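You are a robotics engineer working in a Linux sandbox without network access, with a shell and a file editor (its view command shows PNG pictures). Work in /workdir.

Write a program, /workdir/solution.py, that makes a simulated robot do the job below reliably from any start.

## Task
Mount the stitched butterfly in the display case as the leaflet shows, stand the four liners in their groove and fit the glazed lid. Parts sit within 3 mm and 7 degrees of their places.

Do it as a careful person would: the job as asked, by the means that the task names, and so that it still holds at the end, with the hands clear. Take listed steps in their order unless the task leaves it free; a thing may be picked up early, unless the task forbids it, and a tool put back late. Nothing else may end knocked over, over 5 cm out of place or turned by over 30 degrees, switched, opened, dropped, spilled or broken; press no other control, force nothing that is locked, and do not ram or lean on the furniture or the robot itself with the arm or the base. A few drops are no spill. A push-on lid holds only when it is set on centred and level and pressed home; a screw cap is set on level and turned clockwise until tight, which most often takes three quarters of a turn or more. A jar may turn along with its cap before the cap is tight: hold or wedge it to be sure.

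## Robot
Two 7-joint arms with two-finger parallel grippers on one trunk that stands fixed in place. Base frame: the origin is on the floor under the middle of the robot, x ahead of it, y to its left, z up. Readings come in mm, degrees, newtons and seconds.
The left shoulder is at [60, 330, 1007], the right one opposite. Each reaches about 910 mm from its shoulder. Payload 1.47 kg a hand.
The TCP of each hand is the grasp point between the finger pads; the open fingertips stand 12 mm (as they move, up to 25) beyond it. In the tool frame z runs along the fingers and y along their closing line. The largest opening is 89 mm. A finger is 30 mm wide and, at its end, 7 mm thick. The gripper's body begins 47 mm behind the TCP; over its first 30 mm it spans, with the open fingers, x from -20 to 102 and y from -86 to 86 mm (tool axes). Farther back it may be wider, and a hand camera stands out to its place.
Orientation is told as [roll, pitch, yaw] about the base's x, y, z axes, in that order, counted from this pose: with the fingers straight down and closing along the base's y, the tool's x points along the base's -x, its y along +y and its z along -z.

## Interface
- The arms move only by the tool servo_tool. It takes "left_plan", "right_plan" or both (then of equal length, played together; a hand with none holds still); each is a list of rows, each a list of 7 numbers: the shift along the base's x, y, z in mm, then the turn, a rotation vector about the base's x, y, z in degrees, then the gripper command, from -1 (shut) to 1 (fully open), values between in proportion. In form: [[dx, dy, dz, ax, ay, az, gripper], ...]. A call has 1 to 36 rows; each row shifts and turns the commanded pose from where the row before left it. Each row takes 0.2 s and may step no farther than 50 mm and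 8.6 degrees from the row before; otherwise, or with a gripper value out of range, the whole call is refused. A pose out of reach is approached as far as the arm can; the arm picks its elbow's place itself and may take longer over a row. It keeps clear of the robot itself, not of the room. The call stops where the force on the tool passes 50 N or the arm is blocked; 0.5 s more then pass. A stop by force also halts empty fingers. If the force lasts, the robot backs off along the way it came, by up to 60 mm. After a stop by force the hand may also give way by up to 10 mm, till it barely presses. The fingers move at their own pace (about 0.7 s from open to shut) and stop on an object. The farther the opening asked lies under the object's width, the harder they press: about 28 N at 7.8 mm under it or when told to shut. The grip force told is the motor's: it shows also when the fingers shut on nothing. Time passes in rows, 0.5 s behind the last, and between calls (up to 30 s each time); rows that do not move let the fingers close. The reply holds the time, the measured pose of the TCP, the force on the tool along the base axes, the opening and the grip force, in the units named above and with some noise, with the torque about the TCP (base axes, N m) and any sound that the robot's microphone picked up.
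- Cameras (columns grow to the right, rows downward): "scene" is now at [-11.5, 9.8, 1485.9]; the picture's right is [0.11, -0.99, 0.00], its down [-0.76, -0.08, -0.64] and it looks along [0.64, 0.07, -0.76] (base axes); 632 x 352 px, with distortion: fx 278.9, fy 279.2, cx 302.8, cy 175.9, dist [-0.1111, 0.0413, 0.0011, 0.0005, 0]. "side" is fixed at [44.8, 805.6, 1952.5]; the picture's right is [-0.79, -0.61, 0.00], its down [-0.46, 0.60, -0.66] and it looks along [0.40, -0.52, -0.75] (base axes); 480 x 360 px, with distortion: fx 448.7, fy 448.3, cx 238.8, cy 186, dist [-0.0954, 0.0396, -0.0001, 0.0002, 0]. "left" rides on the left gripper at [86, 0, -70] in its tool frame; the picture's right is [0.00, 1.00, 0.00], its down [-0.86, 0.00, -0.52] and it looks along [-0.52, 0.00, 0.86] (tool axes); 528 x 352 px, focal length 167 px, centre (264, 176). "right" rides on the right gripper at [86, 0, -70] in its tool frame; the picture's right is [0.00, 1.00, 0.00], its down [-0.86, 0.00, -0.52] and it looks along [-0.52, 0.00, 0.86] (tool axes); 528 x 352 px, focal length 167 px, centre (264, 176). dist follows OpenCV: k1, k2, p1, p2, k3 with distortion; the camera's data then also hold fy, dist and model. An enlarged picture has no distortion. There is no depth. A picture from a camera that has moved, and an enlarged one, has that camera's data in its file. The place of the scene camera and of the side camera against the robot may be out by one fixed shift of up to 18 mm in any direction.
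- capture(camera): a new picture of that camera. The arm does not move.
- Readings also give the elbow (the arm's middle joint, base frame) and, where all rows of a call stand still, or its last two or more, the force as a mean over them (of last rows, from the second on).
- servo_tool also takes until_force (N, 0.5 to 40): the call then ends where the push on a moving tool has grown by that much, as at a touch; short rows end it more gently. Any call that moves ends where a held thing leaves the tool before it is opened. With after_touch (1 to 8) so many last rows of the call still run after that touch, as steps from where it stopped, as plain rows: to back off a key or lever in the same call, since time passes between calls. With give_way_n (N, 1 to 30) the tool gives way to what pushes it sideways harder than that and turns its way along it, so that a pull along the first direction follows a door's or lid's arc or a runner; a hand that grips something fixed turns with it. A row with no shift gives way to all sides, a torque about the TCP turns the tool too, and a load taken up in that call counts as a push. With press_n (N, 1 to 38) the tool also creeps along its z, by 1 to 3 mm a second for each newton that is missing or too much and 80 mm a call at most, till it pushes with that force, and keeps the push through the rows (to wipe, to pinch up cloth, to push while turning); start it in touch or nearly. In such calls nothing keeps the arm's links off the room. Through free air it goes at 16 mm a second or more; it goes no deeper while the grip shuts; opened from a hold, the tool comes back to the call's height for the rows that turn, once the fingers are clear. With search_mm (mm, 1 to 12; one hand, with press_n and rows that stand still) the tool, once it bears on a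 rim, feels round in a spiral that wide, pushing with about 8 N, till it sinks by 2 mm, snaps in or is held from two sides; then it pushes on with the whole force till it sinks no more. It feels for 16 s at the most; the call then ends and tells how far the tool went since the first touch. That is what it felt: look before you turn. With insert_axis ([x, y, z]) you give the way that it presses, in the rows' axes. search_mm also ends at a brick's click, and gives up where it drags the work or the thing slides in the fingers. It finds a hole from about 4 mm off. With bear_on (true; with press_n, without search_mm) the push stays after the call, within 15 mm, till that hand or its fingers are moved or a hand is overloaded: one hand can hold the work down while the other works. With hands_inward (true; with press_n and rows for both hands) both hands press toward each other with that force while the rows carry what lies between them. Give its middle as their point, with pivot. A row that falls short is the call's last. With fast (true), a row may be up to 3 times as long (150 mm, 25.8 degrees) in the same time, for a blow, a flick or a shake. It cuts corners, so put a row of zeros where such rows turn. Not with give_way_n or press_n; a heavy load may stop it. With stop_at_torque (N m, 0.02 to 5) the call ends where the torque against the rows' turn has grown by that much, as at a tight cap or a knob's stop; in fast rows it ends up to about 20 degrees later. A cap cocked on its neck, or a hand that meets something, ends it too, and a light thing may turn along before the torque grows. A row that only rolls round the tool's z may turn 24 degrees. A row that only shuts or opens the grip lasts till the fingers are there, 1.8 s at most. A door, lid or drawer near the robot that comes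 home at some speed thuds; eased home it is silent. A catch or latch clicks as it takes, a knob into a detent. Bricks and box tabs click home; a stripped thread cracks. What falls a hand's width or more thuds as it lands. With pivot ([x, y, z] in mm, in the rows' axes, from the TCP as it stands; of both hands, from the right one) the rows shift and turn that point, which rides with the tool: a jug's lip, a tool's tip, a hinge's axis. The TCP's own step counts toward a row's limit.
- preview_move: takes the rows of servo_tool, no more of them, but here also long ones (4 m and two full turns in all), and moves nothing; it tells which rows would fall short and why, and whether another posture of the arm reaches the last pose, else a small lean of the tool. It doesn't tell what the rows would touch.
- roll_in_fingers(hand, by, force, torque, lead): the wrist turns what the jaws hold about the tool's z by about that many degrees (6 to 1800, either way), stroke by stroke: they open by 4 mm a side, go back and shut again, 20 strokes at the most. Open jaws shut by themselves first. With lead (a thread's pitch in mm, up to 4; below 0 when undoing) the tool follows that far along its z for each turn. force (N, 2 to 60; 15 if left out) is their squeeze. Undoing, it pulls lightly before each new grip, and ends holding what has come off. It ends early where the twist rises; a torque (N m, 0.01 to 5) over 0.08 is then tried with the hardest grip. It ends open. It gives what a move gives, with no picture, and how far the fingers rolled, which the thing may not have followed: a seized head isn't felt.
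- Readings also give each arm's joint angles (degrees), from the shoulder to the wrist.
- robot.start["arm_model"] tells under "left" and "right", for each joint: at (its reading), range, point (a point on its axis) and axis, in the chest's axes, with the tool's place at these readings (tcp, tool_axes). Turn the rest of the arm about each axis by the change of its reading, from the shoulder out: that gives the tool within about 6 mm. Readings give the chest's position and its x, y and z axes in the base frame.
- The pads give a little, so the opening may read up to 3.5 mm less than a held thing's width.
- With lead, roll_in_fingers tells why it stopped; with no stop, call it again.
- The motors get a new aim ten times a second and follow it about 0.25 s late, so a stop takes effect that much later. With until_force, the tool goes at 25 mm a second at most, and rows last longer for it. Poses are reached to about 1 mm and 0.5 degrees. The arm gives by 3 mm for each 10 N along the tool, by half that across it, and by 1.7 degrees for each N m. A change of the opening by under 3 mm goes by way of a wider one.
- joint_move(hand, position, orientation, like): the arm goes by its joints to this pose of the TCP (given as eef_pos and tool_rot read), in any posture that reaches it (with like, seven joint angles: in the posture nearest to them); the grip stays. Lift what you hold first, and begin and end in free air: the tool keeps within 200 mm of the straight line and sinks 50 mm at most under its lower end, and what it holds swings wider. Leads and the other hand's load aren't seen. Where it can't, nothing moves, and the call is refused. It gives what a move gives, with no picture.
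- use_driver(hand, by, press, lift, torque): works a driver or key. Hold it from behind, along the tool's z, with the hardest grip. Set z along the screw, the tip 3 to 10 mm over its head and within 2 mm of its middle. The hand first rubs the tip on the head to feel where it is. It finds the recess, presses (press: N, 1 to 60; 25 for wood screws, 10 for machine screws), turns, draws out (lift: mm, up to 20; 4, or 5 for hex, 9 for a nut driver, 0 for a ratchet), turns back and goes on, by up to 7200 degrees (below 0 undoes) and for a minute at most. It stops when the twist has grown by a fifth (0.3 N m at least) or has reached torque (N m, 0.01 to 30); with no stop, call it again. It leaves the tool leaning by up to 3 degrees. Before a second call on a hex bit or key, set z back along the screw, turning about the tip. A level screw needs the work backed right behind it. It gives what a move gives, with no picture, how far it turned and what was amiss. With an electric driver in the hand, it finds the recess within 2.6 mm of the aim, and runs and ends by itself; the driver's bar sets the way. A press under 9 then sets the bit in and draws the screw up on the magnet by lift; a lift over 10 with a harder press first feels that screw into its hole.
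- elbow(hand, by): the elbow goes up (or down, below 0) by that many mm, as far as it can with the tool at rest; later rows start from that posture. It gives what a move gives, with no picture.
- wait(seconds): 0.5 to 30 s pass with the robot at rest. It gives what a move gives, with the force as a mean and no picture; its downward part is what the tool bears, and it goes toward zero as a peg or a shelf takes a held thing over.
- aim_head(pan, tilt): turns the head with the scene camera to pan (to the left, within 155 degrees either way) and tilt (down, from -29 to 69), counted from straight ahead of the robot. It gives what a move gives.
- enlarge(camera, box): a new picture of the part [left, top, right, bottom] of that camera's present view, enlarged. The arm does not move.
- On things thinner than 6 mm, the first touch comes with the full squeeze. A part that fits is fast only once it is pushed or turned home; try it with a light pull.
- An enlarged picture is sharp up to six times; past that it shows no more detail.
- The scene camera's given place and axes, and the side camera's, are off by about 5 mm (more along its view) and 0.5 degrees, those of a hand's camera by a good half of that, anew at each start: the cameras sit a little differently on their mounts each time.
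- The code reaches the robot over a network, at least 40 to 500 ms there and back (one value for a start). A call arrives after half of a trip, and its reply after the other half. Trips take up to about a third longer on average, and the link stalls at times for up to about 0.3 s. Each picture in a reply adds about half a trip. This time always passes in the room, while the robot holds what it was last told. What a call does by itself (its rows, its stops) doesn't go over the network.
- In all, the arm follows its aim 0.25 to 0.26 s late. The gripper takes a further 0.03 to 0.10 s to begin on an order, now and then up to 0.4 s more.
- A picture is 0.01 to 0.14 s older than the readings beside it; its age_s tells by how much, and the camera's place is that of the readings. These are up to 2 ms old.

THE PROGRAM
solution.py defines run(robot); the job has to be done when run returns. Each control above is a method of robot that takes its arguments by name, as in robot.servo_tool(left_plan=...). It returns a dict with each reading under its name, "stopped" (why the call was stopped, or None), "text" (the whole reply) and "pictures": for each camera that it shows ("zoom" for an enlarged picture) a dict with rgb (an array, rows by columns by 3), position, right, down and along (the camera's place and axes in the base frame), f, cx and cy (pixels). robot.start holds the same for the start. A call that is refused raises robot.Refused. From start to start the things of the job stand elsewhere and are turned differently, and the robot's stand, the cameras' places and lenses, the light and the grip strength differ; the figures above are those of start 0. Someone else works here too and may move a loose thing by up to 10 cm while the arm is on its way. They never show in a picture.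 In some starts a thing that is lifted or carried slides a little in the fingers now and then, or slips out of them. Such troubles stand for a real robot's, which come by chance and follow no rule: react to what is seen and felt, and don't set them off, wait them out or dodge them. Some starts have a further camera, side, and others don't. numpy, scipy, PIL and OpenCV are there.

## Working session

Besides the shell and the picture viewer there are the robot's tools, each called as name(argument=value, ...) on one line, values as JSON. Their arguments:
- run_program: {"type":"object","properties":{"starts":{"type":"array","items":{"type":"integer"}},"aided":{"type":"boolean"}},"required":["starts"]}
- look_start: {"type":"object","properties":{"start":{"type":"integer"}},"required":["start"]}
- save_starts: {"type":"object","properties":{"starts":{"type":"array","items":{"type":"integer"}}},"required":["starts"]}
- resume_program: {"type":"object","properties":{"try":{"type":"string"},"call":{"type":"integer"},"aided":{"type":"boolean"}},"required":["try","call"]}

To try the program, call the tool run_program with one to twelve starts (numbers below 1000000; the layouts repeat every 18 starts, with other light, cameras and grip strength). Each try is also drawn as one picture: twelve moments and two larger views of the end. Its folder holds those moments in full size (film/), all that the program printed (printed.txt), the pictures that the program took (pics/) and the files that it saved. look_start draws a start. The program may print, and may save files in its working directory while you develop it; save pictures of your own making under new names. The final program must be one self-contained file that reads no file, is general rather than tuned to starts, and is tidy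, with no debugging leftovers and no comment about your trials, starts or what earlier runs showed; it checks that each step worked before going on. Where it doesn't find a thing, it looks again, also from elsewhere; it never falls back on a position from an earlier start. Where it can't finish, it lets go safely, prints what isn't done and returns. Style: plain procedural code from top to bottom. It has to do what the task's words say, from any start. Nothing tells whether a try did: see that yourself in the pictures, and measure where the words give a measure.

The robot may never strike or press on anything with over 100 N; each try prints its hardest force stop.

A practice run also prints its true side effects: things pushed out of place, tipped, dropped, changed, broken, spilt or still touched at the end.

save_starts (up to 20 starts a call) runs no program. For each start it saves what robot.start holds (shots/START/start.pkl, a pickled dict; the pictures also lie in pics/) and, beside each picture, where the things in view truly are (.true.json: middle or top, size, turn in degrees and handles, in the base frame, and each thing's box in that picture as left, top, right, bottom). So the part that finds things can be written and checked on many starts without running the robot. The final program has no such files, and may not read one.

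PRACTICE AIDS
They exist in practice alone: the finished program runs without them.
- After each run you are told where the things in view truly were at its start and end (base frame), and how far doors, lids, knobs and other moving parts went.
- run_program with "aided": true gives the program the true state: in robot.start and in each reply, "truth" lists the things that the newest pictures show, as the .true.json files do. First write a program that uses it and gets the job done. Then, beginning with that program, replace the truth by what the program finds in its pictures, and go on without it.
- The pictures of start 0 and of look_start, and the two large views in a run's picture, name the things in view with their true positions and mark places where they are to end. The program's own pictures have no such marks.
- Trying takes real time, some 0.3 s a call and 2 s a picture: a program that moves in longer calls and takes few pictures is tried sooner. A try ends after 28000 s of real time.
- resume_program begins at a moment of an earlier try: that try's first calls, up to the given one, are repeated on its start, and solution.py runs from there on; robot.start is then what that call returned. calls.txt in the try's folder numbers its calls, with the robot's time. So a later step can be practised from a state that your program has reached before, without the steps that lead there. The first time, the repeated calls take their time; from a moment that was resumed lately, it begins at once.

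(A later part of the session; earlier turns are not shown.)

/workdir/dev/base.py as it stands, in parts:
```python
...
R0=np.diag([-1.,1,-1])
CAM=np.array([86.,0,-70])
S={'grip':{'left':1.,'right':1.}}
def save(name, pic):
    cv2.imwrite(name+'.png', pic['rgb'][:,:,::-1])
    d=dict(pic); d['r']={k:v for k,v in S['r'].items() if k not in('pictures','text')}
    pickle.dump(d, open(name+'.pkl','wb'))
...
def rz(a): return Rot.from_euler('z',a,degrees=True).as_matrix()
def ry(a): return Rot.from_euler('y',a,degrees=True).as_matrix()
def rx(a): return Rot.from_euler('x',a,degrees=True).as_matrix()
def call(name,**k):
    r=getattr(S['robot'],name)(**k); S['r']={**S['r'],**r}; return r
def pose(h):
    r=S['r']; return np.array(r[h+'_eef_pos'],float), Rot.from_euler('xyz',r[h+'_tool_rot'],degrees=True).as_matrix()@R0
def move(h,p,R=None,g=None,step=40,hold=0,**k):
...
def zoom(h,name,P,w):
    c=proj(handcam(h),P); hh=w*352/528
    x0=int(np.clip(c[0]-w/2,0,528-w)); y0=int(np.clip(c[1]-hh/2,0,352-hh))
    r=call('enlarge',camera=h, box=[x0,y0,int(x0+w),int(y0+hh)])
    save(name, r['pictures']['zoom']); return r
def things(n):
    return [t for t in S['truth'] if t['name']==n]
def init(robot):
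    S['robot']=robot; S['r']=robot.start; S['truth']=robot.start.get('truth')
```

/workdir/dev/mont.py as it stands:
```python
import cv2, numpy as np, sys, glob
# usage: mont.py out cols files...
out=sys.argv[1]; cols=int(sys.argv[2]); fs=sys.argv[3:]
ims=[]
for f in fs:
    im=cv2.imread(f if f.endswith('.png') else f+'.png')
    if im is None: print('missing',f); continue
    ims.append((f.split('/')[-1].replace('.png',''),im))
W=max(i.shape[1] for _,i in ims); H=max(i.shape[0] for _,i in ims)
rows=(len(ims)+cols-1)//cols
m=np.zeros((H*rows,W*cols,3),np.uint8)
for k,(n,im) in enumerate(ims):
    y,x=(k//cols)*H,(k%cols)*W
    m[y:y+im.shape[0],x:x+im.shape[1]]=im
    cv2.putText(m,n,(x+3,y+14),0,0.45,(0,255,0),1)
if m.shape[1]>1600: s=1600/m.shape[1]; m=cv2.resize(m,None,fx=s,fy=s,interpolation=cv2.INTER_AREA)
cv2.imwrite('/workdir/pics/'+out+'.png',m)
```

View /workdir/pics/a.png

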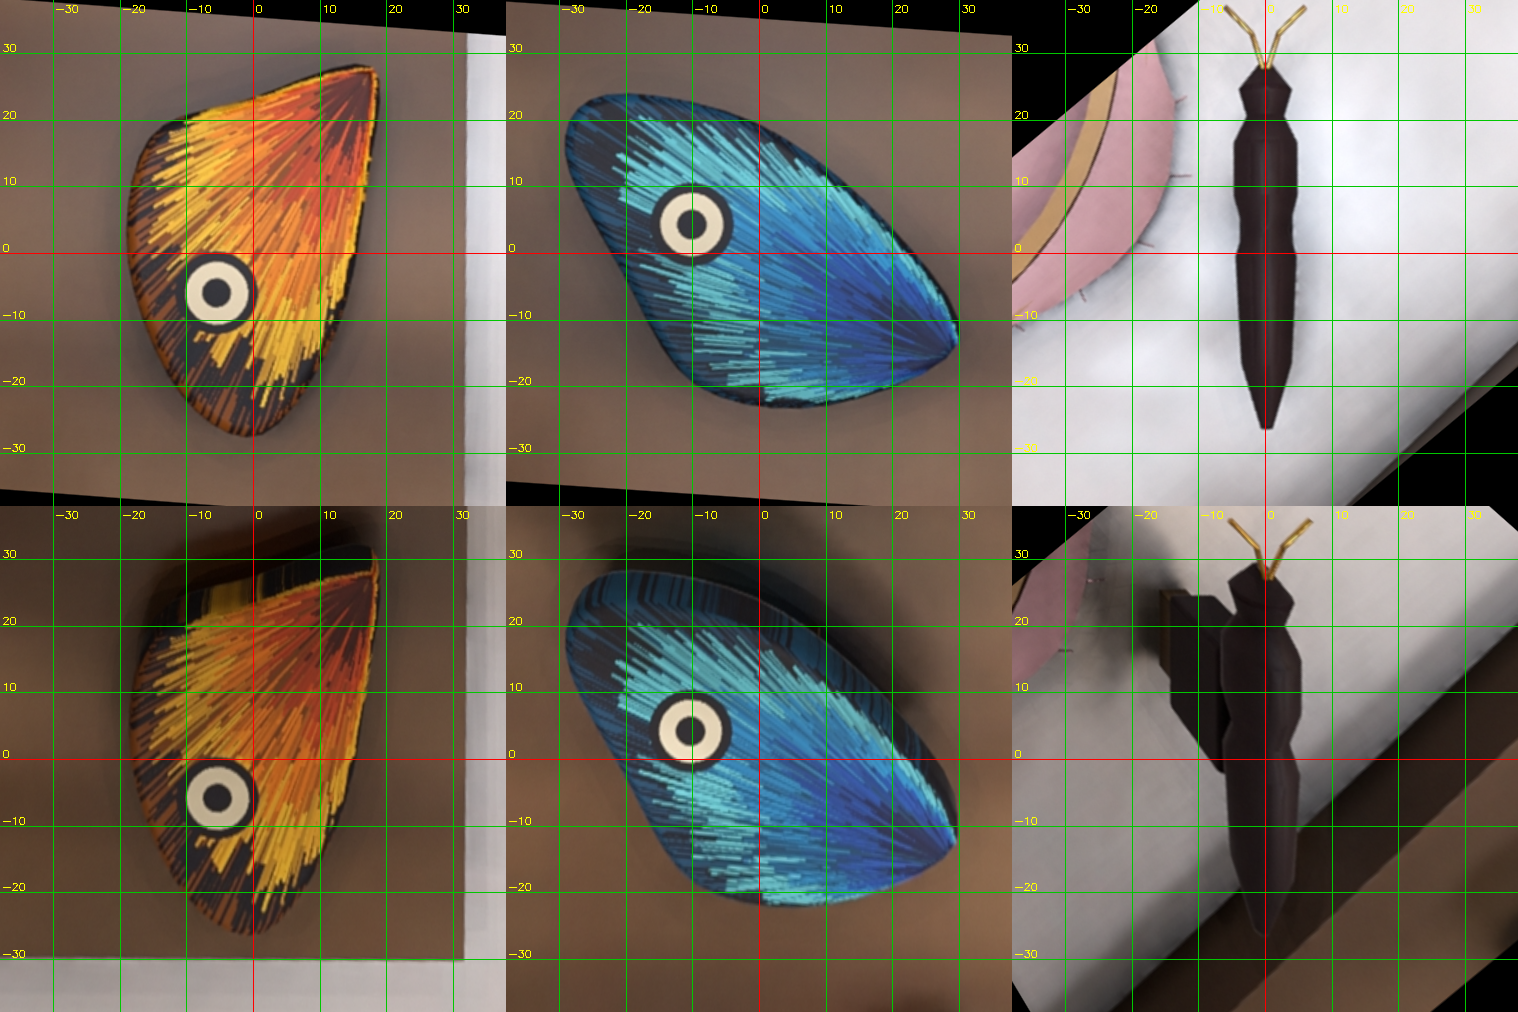

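```bash
cd /workdir/dev; cat > e3.py <<'E'
def tip(w): return np.interp(w,[0,22,44,62,89],[24.6,25,23.8,20.8,12])
def gw(w): return w/44.5-1
def fine(h,p,R):
    move(h,p,R); move(h,p,R)
def run(robot):
    init(robot)
    D=rz(180)@R0
    call('joint_move',hand='right',position=[420,-380,980],orientation=[0,0,180],like=[0,-10,0,120,0,50,0])
    call('joint_move',hand='left',position=[420,250,900],orientation=[0,0,180],like=[0,-10,0,120,0,50,0])
    def raw(rows,**k):
        r=call('servo_tool',left_plan=rows,**k); print(len(rows),rows[0],r['left_eef_pos'],r['left_tool_rot'],r['left_wrist_force'],r['time_s'])
    for i in range(4): raw([[0]*6+[1]])
    for i in range(2): raw([[0]*6+[1]]*5)
    for i in range(2):
        r=call('wait',seconds=1); print('wait',r['left_eef_pos'],r['left_tool_rot'],r['left_wrist_force'])
    for i in range(6): raw([[0.3,0,0,0,0,0,1]])
    for i in range(6): raw([[0,0,-2,0,0,0,1]])
    for i in range(4): raw([[0,0,-1,0,0,0,1]]*8)
    for i in range(4): raw([[0,0,10,0,0,0,1]])
    for i in range(3): raw([[0,0,-1,0,0,0,1]]*8,until_force=3)
    def look(h,P,R,Dd):
        al=R@[-.5178,0,.8555]
        move(h,np.array(P)-al*Dd-R@CAM,R)
    move('right',[480,-300,950],rz(90)@R0)
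    look('right',[480,0,950],rx(85)@rz(90)@R0,210)
    for i,(c,yaw,off,ang,w,zt) in enumerate([((392,189),-86,(-1,7),-8.5,36,757.5),((483,210),-86,(0,-2.5),48,37,766.5),((567,249),-130,(0,0),0,10,765)]):
        P=np.array([*c,0])+rz(yaw)@[*off,0]; R=rz(yaw+90+ang)@D
        move('left',P+[0,0,850],R,g=gw(w+10),hold=2)
        fine('left',P+[0,0,zt+tip(w)+15],R)
        zoom('left',f'pre{i}',P+[0,0,zt],120)
        fine('left',P+[0,0,zt+tip(w)],R)
        p,R=pose('left')
        move('left',p,R,g=gw(w-4),hold=3)
        zoom('left',f'grip{i}',P+[0,0,zt],120)
        move('left',p+[0,0,25],R,step=3)
        zoom('left',f'lift{i}',P+[0,0,zt+25],120)
        move('left',p+[0,0,150],R)
        for j,y in enumerate([0,90]):
            move('left',[480,0,980],rz(-ang*0+ang+y)@D)
            zoom('right',f'under{i}{j}',[480,0,950],88)
        move('left',[480,0,980],rx(-50)@rz(ang)@D)
        zoom('right',f'under{i}2',pose('left')[0]+pose('left')[1]@[0,0,30],88)
        move('left',p+[0,0,100],R)
        fine('left',p+[0,0,12],R)
        zoom('left',f'back{i}',P+[0,0,zt+12],120)
        r=move('left',p+[0,0,-3],R,step=1,until_force=6); print(r['text'][-300:])
        move('left',*pose('left'),g=gw(w+8),hold=3)
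        move('left',p+[0,0,80],R)
    move('left',[420,300,900],D)
    move('right',[420,-300,950],rz(90)@R0)
    # push case
    move('right',[580,-130,850],D,g=-1); move('right',[580,-130,775],D)
    for k in range(4): move('right',[580,-104+k*3,775],D,step=3,until_force=15)
    move('right',[580,-130,775],D);move('right',[580,-130,850],D)
    move('right',[412,-110,850],D,g=-1); move('right',[412,-110,768],D)
    for k in range(4): move('right',[412,-82+k*3,768],D,step=3,until_force=15)
    move('right',[412,-110,850],D)
    call('capture',camera='scene')
E
cat base.py e3.py > ../solution.py
```

```text
(no output)
```

run_program(starts=[17], aided=true)

```text
start 17: the program ran to its end; ended at 202 s after 125 calls; force stops 0; side effects: none; picture: runs/007_start17/film.png
truly, at the start (base frame, mm): display case middle [580.0, 3.0, 756.0], turned -92.0 degrees; hind wing middle [392.0, 189.0, 755.0], turned -86.0 degrees; fore wing middle [483.0, 210.0, 759.0], turned -86.0 degrees; hind wing middle [383.0, 321.0, 755.0], turned -86.0 degrees; fore wing middle [476.0, 312.0, 759.0], turned -86.0 degrees; butterfly body middle [567.0, 249.0, 757.0], turned -130.0 degrees; long liner middle [466.0, 19.0, 763.0], turned -88.0 degrees; long liner middle [430.0, 18.0, 763.0], turned -88.0 degrees; short liner middle [394.0, 17.0, 763.0], turned -88.0 degrees; short liner middle [358.0, 16.0, 763.0], turned -88.0 degrees; glazed lid middle [440.0, -256.0, 754.0], turned 51.0 degrees; wing board middle [434.0, 258.0, 747.0], turned -86.0 degrees; liner block middle [412.0, 18.0, 747.0], turned -88.0 degrees; embroidery hoop middle [654.0, 288.0, 744.0], turned -20.0 degrees; lint roller middle [610.0, 510.0, 766.0], turned -85.0 degrees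; butterfly leaflet middle [780.0, 15.0, 873.0], turned -90.0 degrees
truly, at the end (base frame, mm): display case middle [579.0, 15.0, 756.0], turned -92.0 degrees; hind wing middle [392.0, 190.0, 755.0], turned -86.0 degrees; fore wing middle [483.0, 211.0, 759.0], turned -82.0 degrees; hind wing middle [383.0, 321.0, 755.0], turned -86.0 degrees; fore wing middle [476.0, 312.0, 759.0], turned -86.0 degrees; butterfly body middle [558.0, 237.0, 745.0], turned -141.0 degrees; long liner middle [466.0, 37.0, 763.0], turned -89.0 degrees; long liner middle [430.0, 36.0, 763.0], turned -89.0 degrees; short liner middle [394.0, 35.0, 763.0], turned -89.0 degrees; short liner middle [358.0, 34.0, 763.0], turned -89.0 degrees; glazed lid middle [440.0, -256.0, 754.0], turned 51.0 degrees; wing board middle [434.0, 258.0, 747.0], turned -86.0 degrees; liner block middle [412.0, 36.0, 747.0], turned -89.0 degrees; embroidery hoop middle [654.0, 288.0, 744.0], turned -20.0 degrees; lint roller middle [610.0, 510.0, 766.0], turned -85.0 degrees; sponge middle [700.0, 460.0, 756.0]
, -40.4]
left to [565.9 248.9 869.2] err [-2.2 -1.4 -0.5] [ 0.3  0.  -0.1] F [0.1, -0.6, 0.2] w 18.5 0.1 J [30.7, 15.6, -22.6, 115.6, 7.5, 50.4, -35.8]
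left to [420 300 900] err [ 2.2 -0.2  0.3] [-0.3 -0.3  0.3] F [0.2, -0.1, -0.7] w 18.5 0.1 J [28.7, -17.0, -23.5, 144.8, -8.3, 50.8, 11.5]
right to [ 420 -300  950] err [-1.   0.2 -0.5] [-0.1  0.1 -0.1] F [0.7, -0.6, -0.6] w 88.7 0.0 J [-13.6, -20.9, 17.1, 139.9, 6.8, 60.5, 89.1]
right to [ 580 -130  850] err [ 1.3  0.4 -0.1] [-0.3 -0.   0.2] F [-0.1, 0.1, 0.0] w 0.2 22.9 J [-1.1, 26.5, 25.2, 104.5, -14.3, 52.2, 30.4]
right to [ 580 -130  775] err [-0.9 -0.1  2.1] [ 0.2 -0.1  0. ] F [0.3, 0.5, 0.4] w 0.2 22.9 J [0.7, 33.3, 22.2, 107.4, -17.6, 42.5, 32.6]
right to [ 580 -104  775] err [ 0.6  0.2 -1.1] [ 0.2 -0.2  0. ] F [-0.6, -1.8, 0.0] w 0.2 22.3 J [3.8, 35.4, 21.9, 104.4, -18.1, 43.4, 35.2]
right to [ 580 -101  775] err [ 0.2  1.  -0.1] [-0.3  0.3  0. ] F [0.8, -0.1, 0.0] w 0.2 22.7 J [3.7, 36.0, 22.8, 103.3, -19.1, 44.9, 36.3]
right to [580 -98 775] err [-0.1 -1.8 -0.1] [ 0.2 -0.1  0. ] F [-1.6, 0.1, 0.4] w 0.2 23.2 J [3.4, 35.7, 22.9, 104.0, -18.9, 43.8, 36.2]
right to [580 -95 775] err [0.  1.4 0. ] [ 0.2 -0.2  0. ] F [-0.1, -1.4, 0.6] w 0.2 23.0 J [4.1, 36.1, 22.9, 103.4, -19.0, 44.1, 36.7]
right to [ 580 -130  775] err [-0.2  2.8 -1.3] [-0.3  0.3  0. ] F [-0.6, -0.3, -1.1] w 0.2 22.5 J [1.1, 34.4, 22.4, 106.2, -18.5, 43.4, 33.6]
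right to [ 580 -130  850] err [-0.8 -4.7 -1.3] [0.2 0.  0. ] F [0.1, 0.8, -0.1] w 0.2 23.0 J [-1.7, 25.8, 25.1, 105.7, -13.4, 51.4, 29.6]
right to [ 412 -110  850] err [1.6 0.9 1.5] [0.2 0.  0. ] F [0.7, 0.3, -1.1] w 0.2 22.6 J [-0.1, 0.1, 32.1, 137.7, 0.1, 42.1, 31.8]
right to [ 412 -110  768] err [ 0.4 -0.9  1.1] [-0.3 -0.   0.1] F [0.3, -0.2, 0.0] w 0.2 23.2 J [2.4, 13.6, 28.3, 140.1, -14.0, 28.8, 42.2]
right to [412 -82 768] err [-0.2  2.  -0.3] [-0.3  0.   0. ] F [0.5, -0.1, 0.2] w 0.2 22.9 J [3.6, 16.9, 30.5, 136.3, -17.6, 30.3, 48.4]
right to [412 -79 768] err [ 0.  -0.9 -0.3] [0.2 0.  0. ] F [-0.2, 0.3, 1.0] w 0.2 23.2 J [3.2, 16.9, 30.8, 136.5, -17.1, 29.9, 47.8]
right to [412 -76 768] err [-0.2 -0.2  1.1] [0.1 0.  0.1] F [0.7, -0.4, 0.6] w 0.2 22.7 J [3.6, 16.9, 30.9, 136.2, -17.0, 30.2, 48.1]
right to [412 -73 768] err [ 0.4  0.2 -0.9] [0.2 0.  0.1] F [-0.9, -1.5, 0.5] w 0.2 22.7 J [4.2, 17.7, 30.6, 135.6, -17.6, 30.2, 48.8]
right to [ 412 -110  850] err [-0.9  0.   0.6] [-0.3 -0.1 -0.5] F [-0.6, -0.3, -0.3] w 0.2 22.4 J [-2.7, -0.1, 34.9, 138.1, -0.3, 42.1, 32.9]
```

```bash
cd /workdir/runs/007_start17; sed 's/ J \[.*//' printed.txt | cut -c1-150 | head -82; python3 ../../dev/mont.py a 3 pre0 grip0 lift0 under00 under01 under02 lift1 under10 under11 under12 under20 under21
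```

```text
1 [0, 0, 0, 0, 0, 0, 1] [420.3, 250.3, 899.8] [0.1, -0.1, -179.8] [0.7, -0.7, 0.3] 8.8
1 [0, 0, 0, 0, 0, 0, 1] [420.3, 250.3, 899.9] [0.1, -0.1, -179.8] [-0.3, 0.6, -0.3] 9.9
1 [0, 0, 0, 0, 0, 0, 1] [420.3, 250.3, 899.8] [0.1, -0.1, -179.8] [-0.5, -1.0, 0.3] 10.9
1 [0, 0, 0, 0, 0, 0, 1] [420.3, 250.3, 899.8] [0.1, -0.1, -179.8] [-0.1, -0.1, 1.3] 11.9
5 [0, 0, 0, 0, 0, 0, 1] [420.3, 250.3, 899.8] [0.1, -0.1, -179.8] [0.1, -0.1, -0.5] 13.7
5 [0, 0, 0, 0, 0, 0, 1] [420.3, 250.3, 899.8] [0.1, -0.1, -179.8] [0.2, -0.2, -0.5] 15.5
wait [420.3, 250.3, 899.8] [0.1, -0.1, -179.8] [-0.3, 0.3, 0.6]
wait [420.3, 250.3, 899.8] [0.1, -0.1, -179.8] [-0.5, -0.2, 0.2]
1 [0.3, 0, 0, 0, 0, 0, 1] [420.3, 250.3, 899.8] [0.1, -0.1, -179.8] [0.3, -0.2, 0.4] 20.2
1 [0.3, 0, 0, 0, 0, 0, 1] [420.3, 250.3, 899.8] [0.1, -0.1, -179.8] [-0.7, 0.7, 0.2] 21.2
1 [0.3, 0, 0, 0, 0, 0, 1] [421.4, 250.2, 898.9] [0.1, -0.1, -179.8] [-0.1, 0.1, 0.5] 22.2
1 [0.3, 0, 0, 0, 0, 0, 1] [421.2, 250.2, 900.0] [0.1, -0.1, -179.8] [-0.4, 0.7, 0.3] 23.4
1 [0.3, 0, 0, 0, 0, 0, 1] [421.2, 250.2, 899.9] [0.1, -0.1, -179.8] [-0.5, 0.2, 0.5] 24.4
1 [0.3, 0, 0, 0, 0, 0, 1] [421.2, 250.2, 899.9] [0.1, -0.1, -179.8] [-0.7, 0.0, 0.3] 25.4
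1 [0, 0, -2, 0, 0, 0, 1] [421.5, 250.4, 897.6] [0.1, -0.1, -179.8] [-0.5, 0.0, 0.1] 26.5
1 [0, 0, -2, 0, 0, 0, 1] [421.3, 250.2, 895.6] [0.1, -0.1, -179.8] [-0.2, -0.2, -0.2] 27.5
1 [0, 0, -2, 0, 0, 0, 1] [421.5, 250.2, 893.4] [0.1, -0.1, -179.8] [0.4, -0.4, 0.2] 28.5
1 [0, 0, -2, 0, 0, 0, 1] [421.6, 250.3, 891.5] [0.1, -0.1, -179.8] [-0.4, -0.5, 0.2] 29.5
1 [0, 0, -2, 0, 0, 0, 1] [421.8, 250.3, 889.1] [0.1, -0.1, -179.8] [0.3, -0.7, -0.7] 30.5
1 [0, 0, -2, 0, 0, 0, 1] [422.2, 250.2, 888.3] [0.1, -0.1, -179.8] [-0.7, 0.0, -0.4] 31.5
8 [0, 0, -1, 0, 0, 0, 1] [421.6, 250.1, 880.9] [0.1, -0.1, -179.8] [1.1, -0.2, 0.7] 34.0
8 [0, 0, -1, 0, 0, 0, 1] [421.1, 251.1, 872.3] [0.1, -0.1, -179.8] [0.7, -0.9, 0.2] 36.5
8 [0, 0, -1, 0, 0, 0, 1] [421.7, 250.3, 863.9] [0.1, -0.1, -179.8] [-0.5, 0.3, 1.0] 38.9
8 [0, 0, -1, 0, 0, 0, 1] [421.4, 250.5, 856.2] [0.1, -0.2, -179.8] [0.4, -0.2, 0.2] 41.3
1 [0, 0, 10, 0, 0, 0, 1] [421.8, 250.3, 866.7] [0.1, -0.1, -179.8] [0.0, -0.6, -0.5] 42.4
1 [0, 0, 10, 0, 0, 0, 1] [421.6, 250.3, 876.3] [0.1, -0.1, -179.8] [1.0, 0.0, -0.1] 43.5
1 [0, 0, 10, 0, 0, 0, 1] [421.0, 250.6, 886.0] [0.1, -0.1, -179.8] [-0.5, -0.2, -0.6] 44.5
1 [0, 0, 10, 0, 0, 0, 1] [421.1, 250.2, 896.1] [0.1, -0.1, -179.8] [-0.1, 0.0, -0.1] 45.6
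8 [0, 0, -1, 0, 0, 0, 1] [421.9, 250.5, 888.1] [0.1, -0.1, -179.8] [-0.2, -0.8, -0.7] 48.2
8 [0, 0, -1, 0, 0, 0, 1] [421.3, 249.8, 880.4] [0.1, -0.1, -179.8] [-0.4, 0.2, 0.3] 50.6
8 [0, 0, -1, 0, 0, 0, 1] [421.4, 249.4, 872.0] [0.1, -0.1, -179.8] [0.8, -0.2, -0.1] 53.0
right to [ 480 -300  950] err [0.  0.1 0.6] [0.1 0.1 0. ] F [-1.0, -0.5, -0.7] w 88.7 0.1
right to [ 480.  -111.2  936.9] err [1.3 0.6 0.5] [-0.1 -0.  -0.3] F [1.2, 0.4, -0.5] w 88.7 0.0
left to [398.9 190.5 850. ] err [ 0.5  0.4 -0.2] [ 0.2  0.1 -0.4] F [-0.3, 0.7, -1.1] w 45.7 0.1
left to [398.9 190.5 796.7] err [-0.   1.  -0.2] [ 0.1 -0.   0.2] F [0.3, -0.5, -0.6] w 45.7 0.1
left to [398.9 190.5 796.7] err [-0.5  0.   0.3] [ 0.1 -0.1  0.2] F [-0.1, 0.0, 0.6] w 45.7 0.0
left to [398.9 190.5 781.7] err [-0.   0.4 -0.5] [-0.4 -0.1 -0.3] F [-0.5, 0.0, -0.1] w 45.7 0.0
left to [398.9 190.5 781.7] err [ 0.2 -1.1 -0.1] [ 0.1 -0.1  0.2] F [0.0, -0.1, 1.1] w 45.7 0.1
left to [399.1 189.4 781.6] err [0.  0.1 0. ] [0. 0. 0.] F [-0.7, 0.1, -0.6] w 34.8 6.8
left to [399.1 189.4 806.6] err [0.7 0.3 1. ] [0. 0. 0.] F [-0.1, -0.9, 0.3] w 34.8 7.3
left to [399.1 189.4 931.6] err [-1.2 -0.4 -0.6] [0. 0. 0.] F [-0.3, 1.2, -0.5] w 34.8 6.9
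left to [480   0 980] err [ 1.4 -1.5 -0.1] [-0.1  0.2  0.1] F [0.4, -0.4, -0.3] w 34.8 7.7
left to [480   0 980] err [-0.5  1.4  1.1] [ 0.1  0.2 -0.3] F [0.7, -0.2, 0.1] w 34.8 7.2
left to [480   0 980] err [-0.6 -0.7 -0.1] [-0.4 -0.1 -0.1] F [-0.3, -0.1, -0.5] w 34.8 6.6
left to [399.1 189.4 881.6] err [ 0.8  0.9 -2.1] [ 0.3 -0.2  0. ] F [0.7, -0.4, -0.1] w 34.8 7.1
left to [399.1 189.4 793.6] err [-1.4  0.8  0.8] [ 0.2  0.3 -0. ] F [0.3, 0.4, -0.6] w 34.8 7.2
left to [399.1 189.4 793.6] err [-0.1  0.   0.6] [-0.3  0.1 -0.1] F [-0.6, -0.5, -0.4] w 34.8 6.9
STOP stopped in row 8 (left hand): the force on the tool changed by as much as was asked; the commanded pose now lies on the row's line, as far along 
left to [399.1 189.4 778.6] err [ 0.5 -0.8 10.7] [-0.3  0.2 -0.1] F [-0.2, -0.6, -0.3] w 34.8 7.4
0, -150.0]
chest position: [-0.0, -0.1, 1006.9]
chest axes: [[1.0, 0.0, 0.0], [0.0, 1.0, 0.0], [0.0, 0.0, 1.0]]
head pan, tilt: [5.0, 56.7]
stopped in row 8 (left hand): the force on the tool changed by as much as was asked; the commanded pose now lies on the row's line, as far along as th
left to [399.6 188.6 789.3] err [0. 0. 0.] [-0.  -0.1 -0. ] F [-0.1, -0.2, 0.2] w 44.3 0.1
left to [399.1 189.4 861.6] err [ 0.6 -0.6 -0.5] [ 0.2 -0.5  0.5] F [-0.3, -0.3, 0.4] w 44.3 0.1
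left to [480.5 209.8 850. ] err [-0.5  0.5  0.6] [-0.3  0.4 -0.2] F [-0.9, -0.2, -1.2] w 47.1 0.1
left to [480.5 209.8 805.7] err [-0.   0.6 -0.3] [ 0.2 -0.  -0.3] F [-0.4, 0.4, -0.2] w 47.1 0.0
left to [480.5 209.8 805.7] err [-0.2 -0.3  0. ] [-0.2 -0.1  0.3] F [-0.1, 0.9, -0.2] w 47.1 0.0
left to [480.5 209.8 790.7] err [ 1.  -0.5  0.6] [ 0.3 -0.1  0.2] F [0.9, 0.9, -0.5] w 47.1 0.0
left to [480.5 209.8 790.7] err [-0.4  0.4 -0.3] [-0.3 -0.2 -0.3] F [0.1, 0.5, 0.3] w 47.1 0.1
left to [480.1 210.2 790.4] err [0.2 0.  0.1] [ 0.   0.5 -0. ] F [-0.3, -0.8, -0.3] w 38.1 13.6
left to [480.1 210.2 815.4] err [-0.5 -1.5 -1. ] [0. 0. 0.] F [-0.1, 0.4, 0.7] w 38.1 13.6
left to [480.1 210.2 940.4] err [0.1 1.8 0.4] [ 0.  -0.4  0.1] F [0.0, -1.1, 0.1] w 38.1 13.7
left to [480   0 980] err [ 0.6 -1.2  0.3] [0.1 0.1 0.2] F [0.6, 0.4, -1.0] w 38.1 13.2
left to [480   0 980] err [-1.4  1.4  0.3] [-0.2  0.1 -0.3] F [-0.8, 0.3, -0.2] w 38.1 13.3
left to [480   0 980] err [0.4 0.2 0.2] [-0.3 -0.2  0.4] F [0.2, 0.1, 0.1] w 38.1 13.8
left to [480.1 210.2 890.4] err [ 0.1 -0.6  2.1] [ 0.1  0.  -0.2] F [0.7, 0.2, 0.6] w 38.1 13.5
left to [480.1 210.2 802.4] err [-0.8  1.5 -1.4] [0.2 0.2 0.2] F [-0.2, 1.0, -0.1] w 38.1 13.1
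left to [480.1 210.2 802.4] err [ 0.5 -0.6 -0.1] [-0.3 -0.3  0.2] F [0.4, -0.3, -0.9] w 38.1 14.1
STOP stopped in row 8 (left hand): the force on the tool changed by as much as was asked; the commanded pose now lies on the row's line, as far along 
left to [480.1 210.2 787.4] err [ 0.4 -0.9 10.4] [-0.3 -0.2  0.2] F [-0.6, 0.6, -0.4] w 38.1 14.0
0, -150.0]
chest position: [-0.0, -0.1, 1006.9]
chest axes: [[1.0, 0.0, 0.0], [0.0, 1.0, 0.0], [0.0, 0.0, 1.0]]
head pan, tilt: [5.0, 56.7]
stopped in row 8 (left hand): the force on the tool changed by as much as was asked; the commanded pose now lies on the row's line, as far along as th
left to [480.5 209.3 797.8] err [0. 0. 0.] [ 0.  -0.  -0.5] F [0.2, -0.3, 0.1] w 45.4 0.1
left to [480.1 210.2 870.4] err [ 0.  -1.   0.6] [0.1 0.2 0.2] F [0.2, -0.8, 0.8] w 45.4 0.0
left to [567. 249. 850.] err [-1.   0.2 -1. ] [0.3 0.2 0.2] F [-0.6, 1.6, 0.0] w 20.4 0.1
left to [567.  249.  804.8] err [ 1.3 -0.5  0.3] [-0.3 -0.  -0.2] F [-0.4, 0.4, 0.3] w 20.4 0.0
left to [567.  249.  804.8] err [-0.2 -0.6 -0.9] [-0.2 -0.2 -0.3] F [1.0, -0.3, 0.1] w 20.4 0.0
```

View /workdir/pics/a.png

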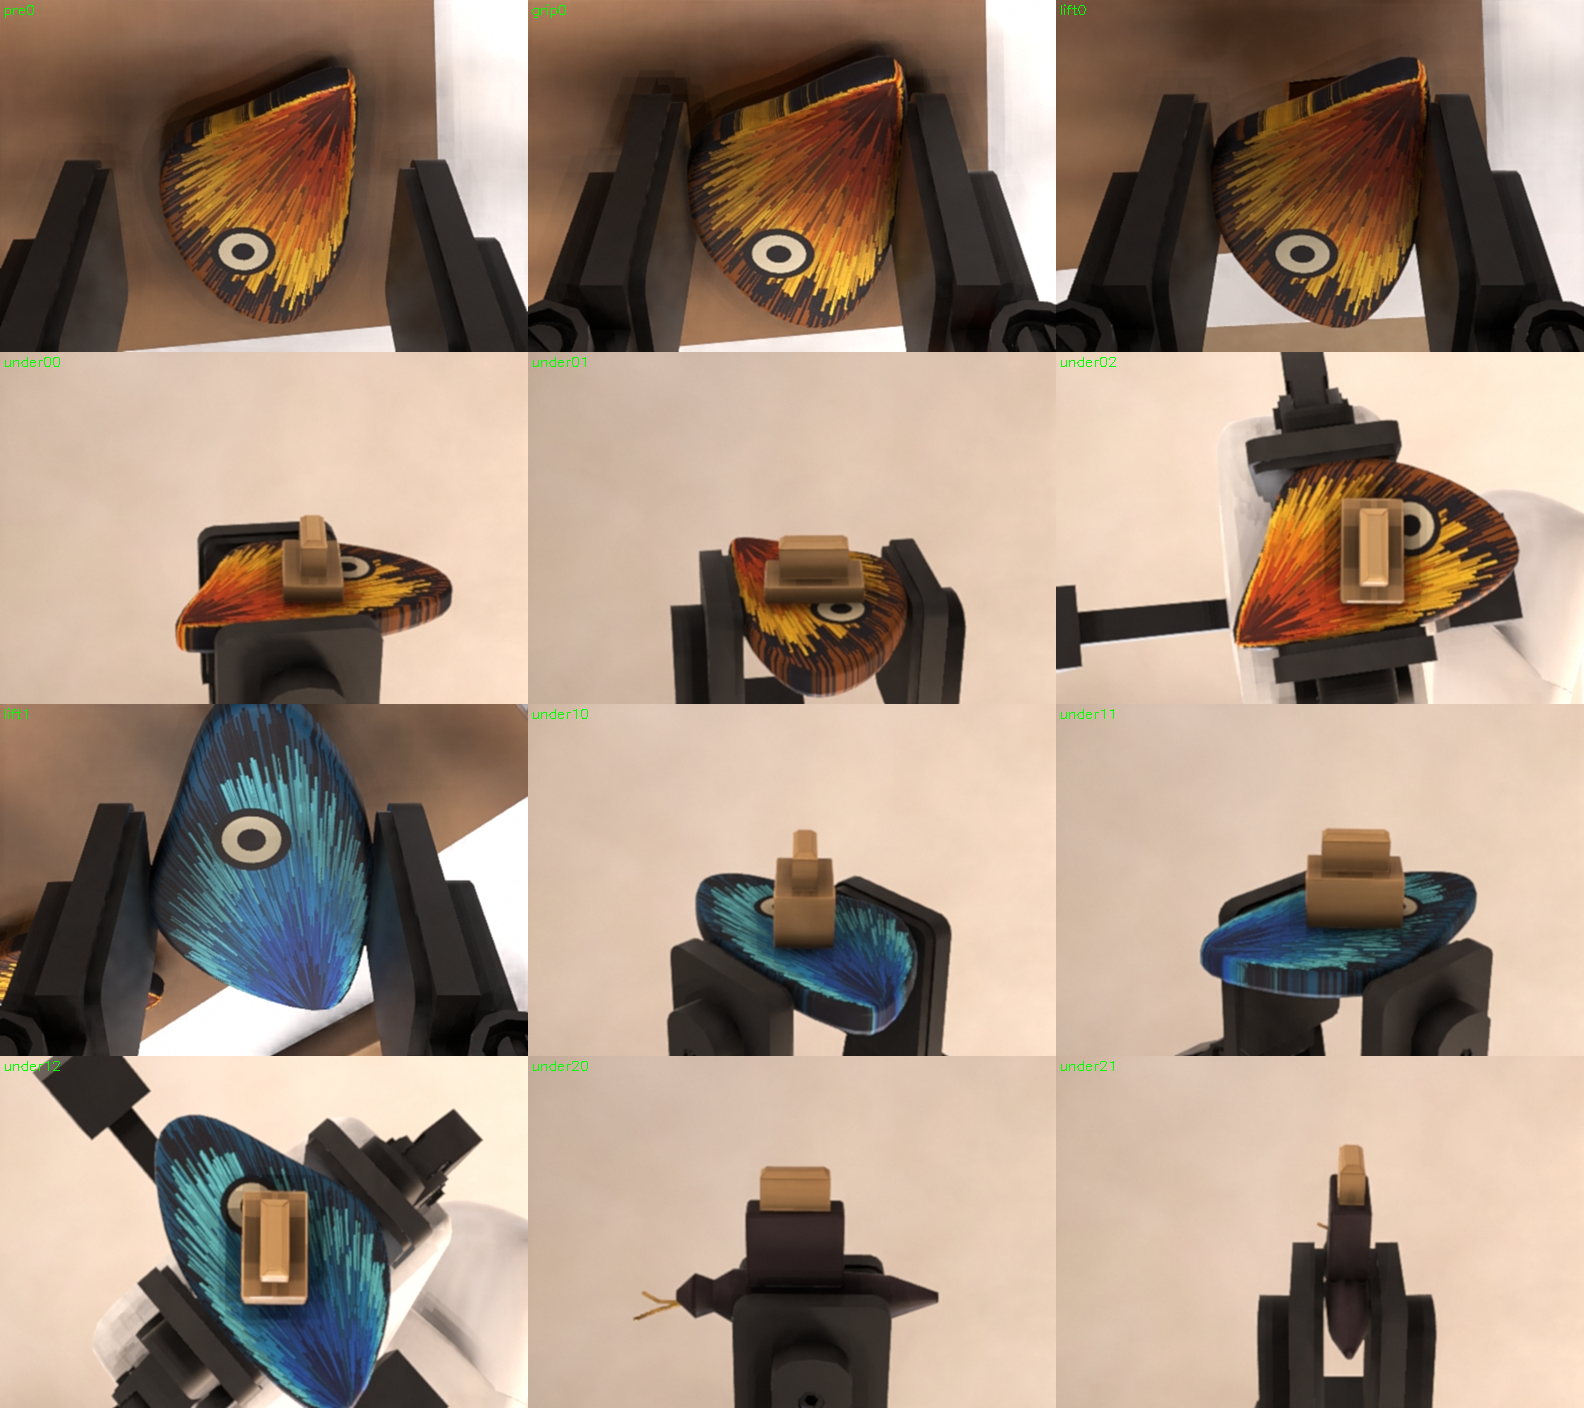

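```bash
cd /workdir
cd dev; cat > e4.py <<'E'
def run(robot):
    init(robot)
    D=rz(180)@R0
    pickle.dump(robot.start['truth'],open('truth0.pkl','wb'))
    call('joint_move',hand='right',position=[360,-440,1020],orientation=[0,0,180],like=[0,-10,0,120,0,50,0])
    call('joint_move',hand='left',position=[360,440,1020],orientation=[0,0,180],like=[0,-10,0,120,0,50,0])
    r=call('aim_head',pan=0,tilt=50); print(r['pictures'].keys())
    r=call('capture',camera='scene'); pic=r['pictures']['scene']; save('scene',pic); S['truth']=r['truth']
    pickle.dump(r['truth'],open('truth.pkl','wb'))
    save('sz',call('enlarge',camera='scene',box=[130,90,500,296])['pictures']['zoom'])
    def view(h,P,R,off):
        move(h,np.array(P)+off-R@CAM,R,hold=1)
    case=np.array(things('display case')[0]['centre'])
    view('left',case,ry(-15)@D,np.array([-40,60,230])); zoom('left','case',case,260)
    parts=things('hind wing')+things('fore wing')+things('butterfly body')
    m=np.mean([t['centre'] for t in parts],0)
    view('left',m,D,np.array([90,0,300])); zoom('left','parts',m,260)
    for i,t in enumerate(parts):
        c=np.array(t['centre'])+[0,0,5]
        view('left',c,D,[35,0,150]); zoom('left',f'part{i}',c,130)
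    pickle.dump(parts,open('parts.pkl','wb'))
    move('left',[360,440,1020],D)
    lid=np.array(things('glazed lid')[0]['centre'])
    view('right',lid,D,[70,0,260]); zoom('right','lid',lid,290)
    b=np.mean([t['centre'] for t in things('long liner')+things('short liner')],0)
    view('right',b,D,[70,0,240]); zoom('right','block',b,240)
E
cat base.py e4.py > ../solution.py
```

```text
(no output)
```

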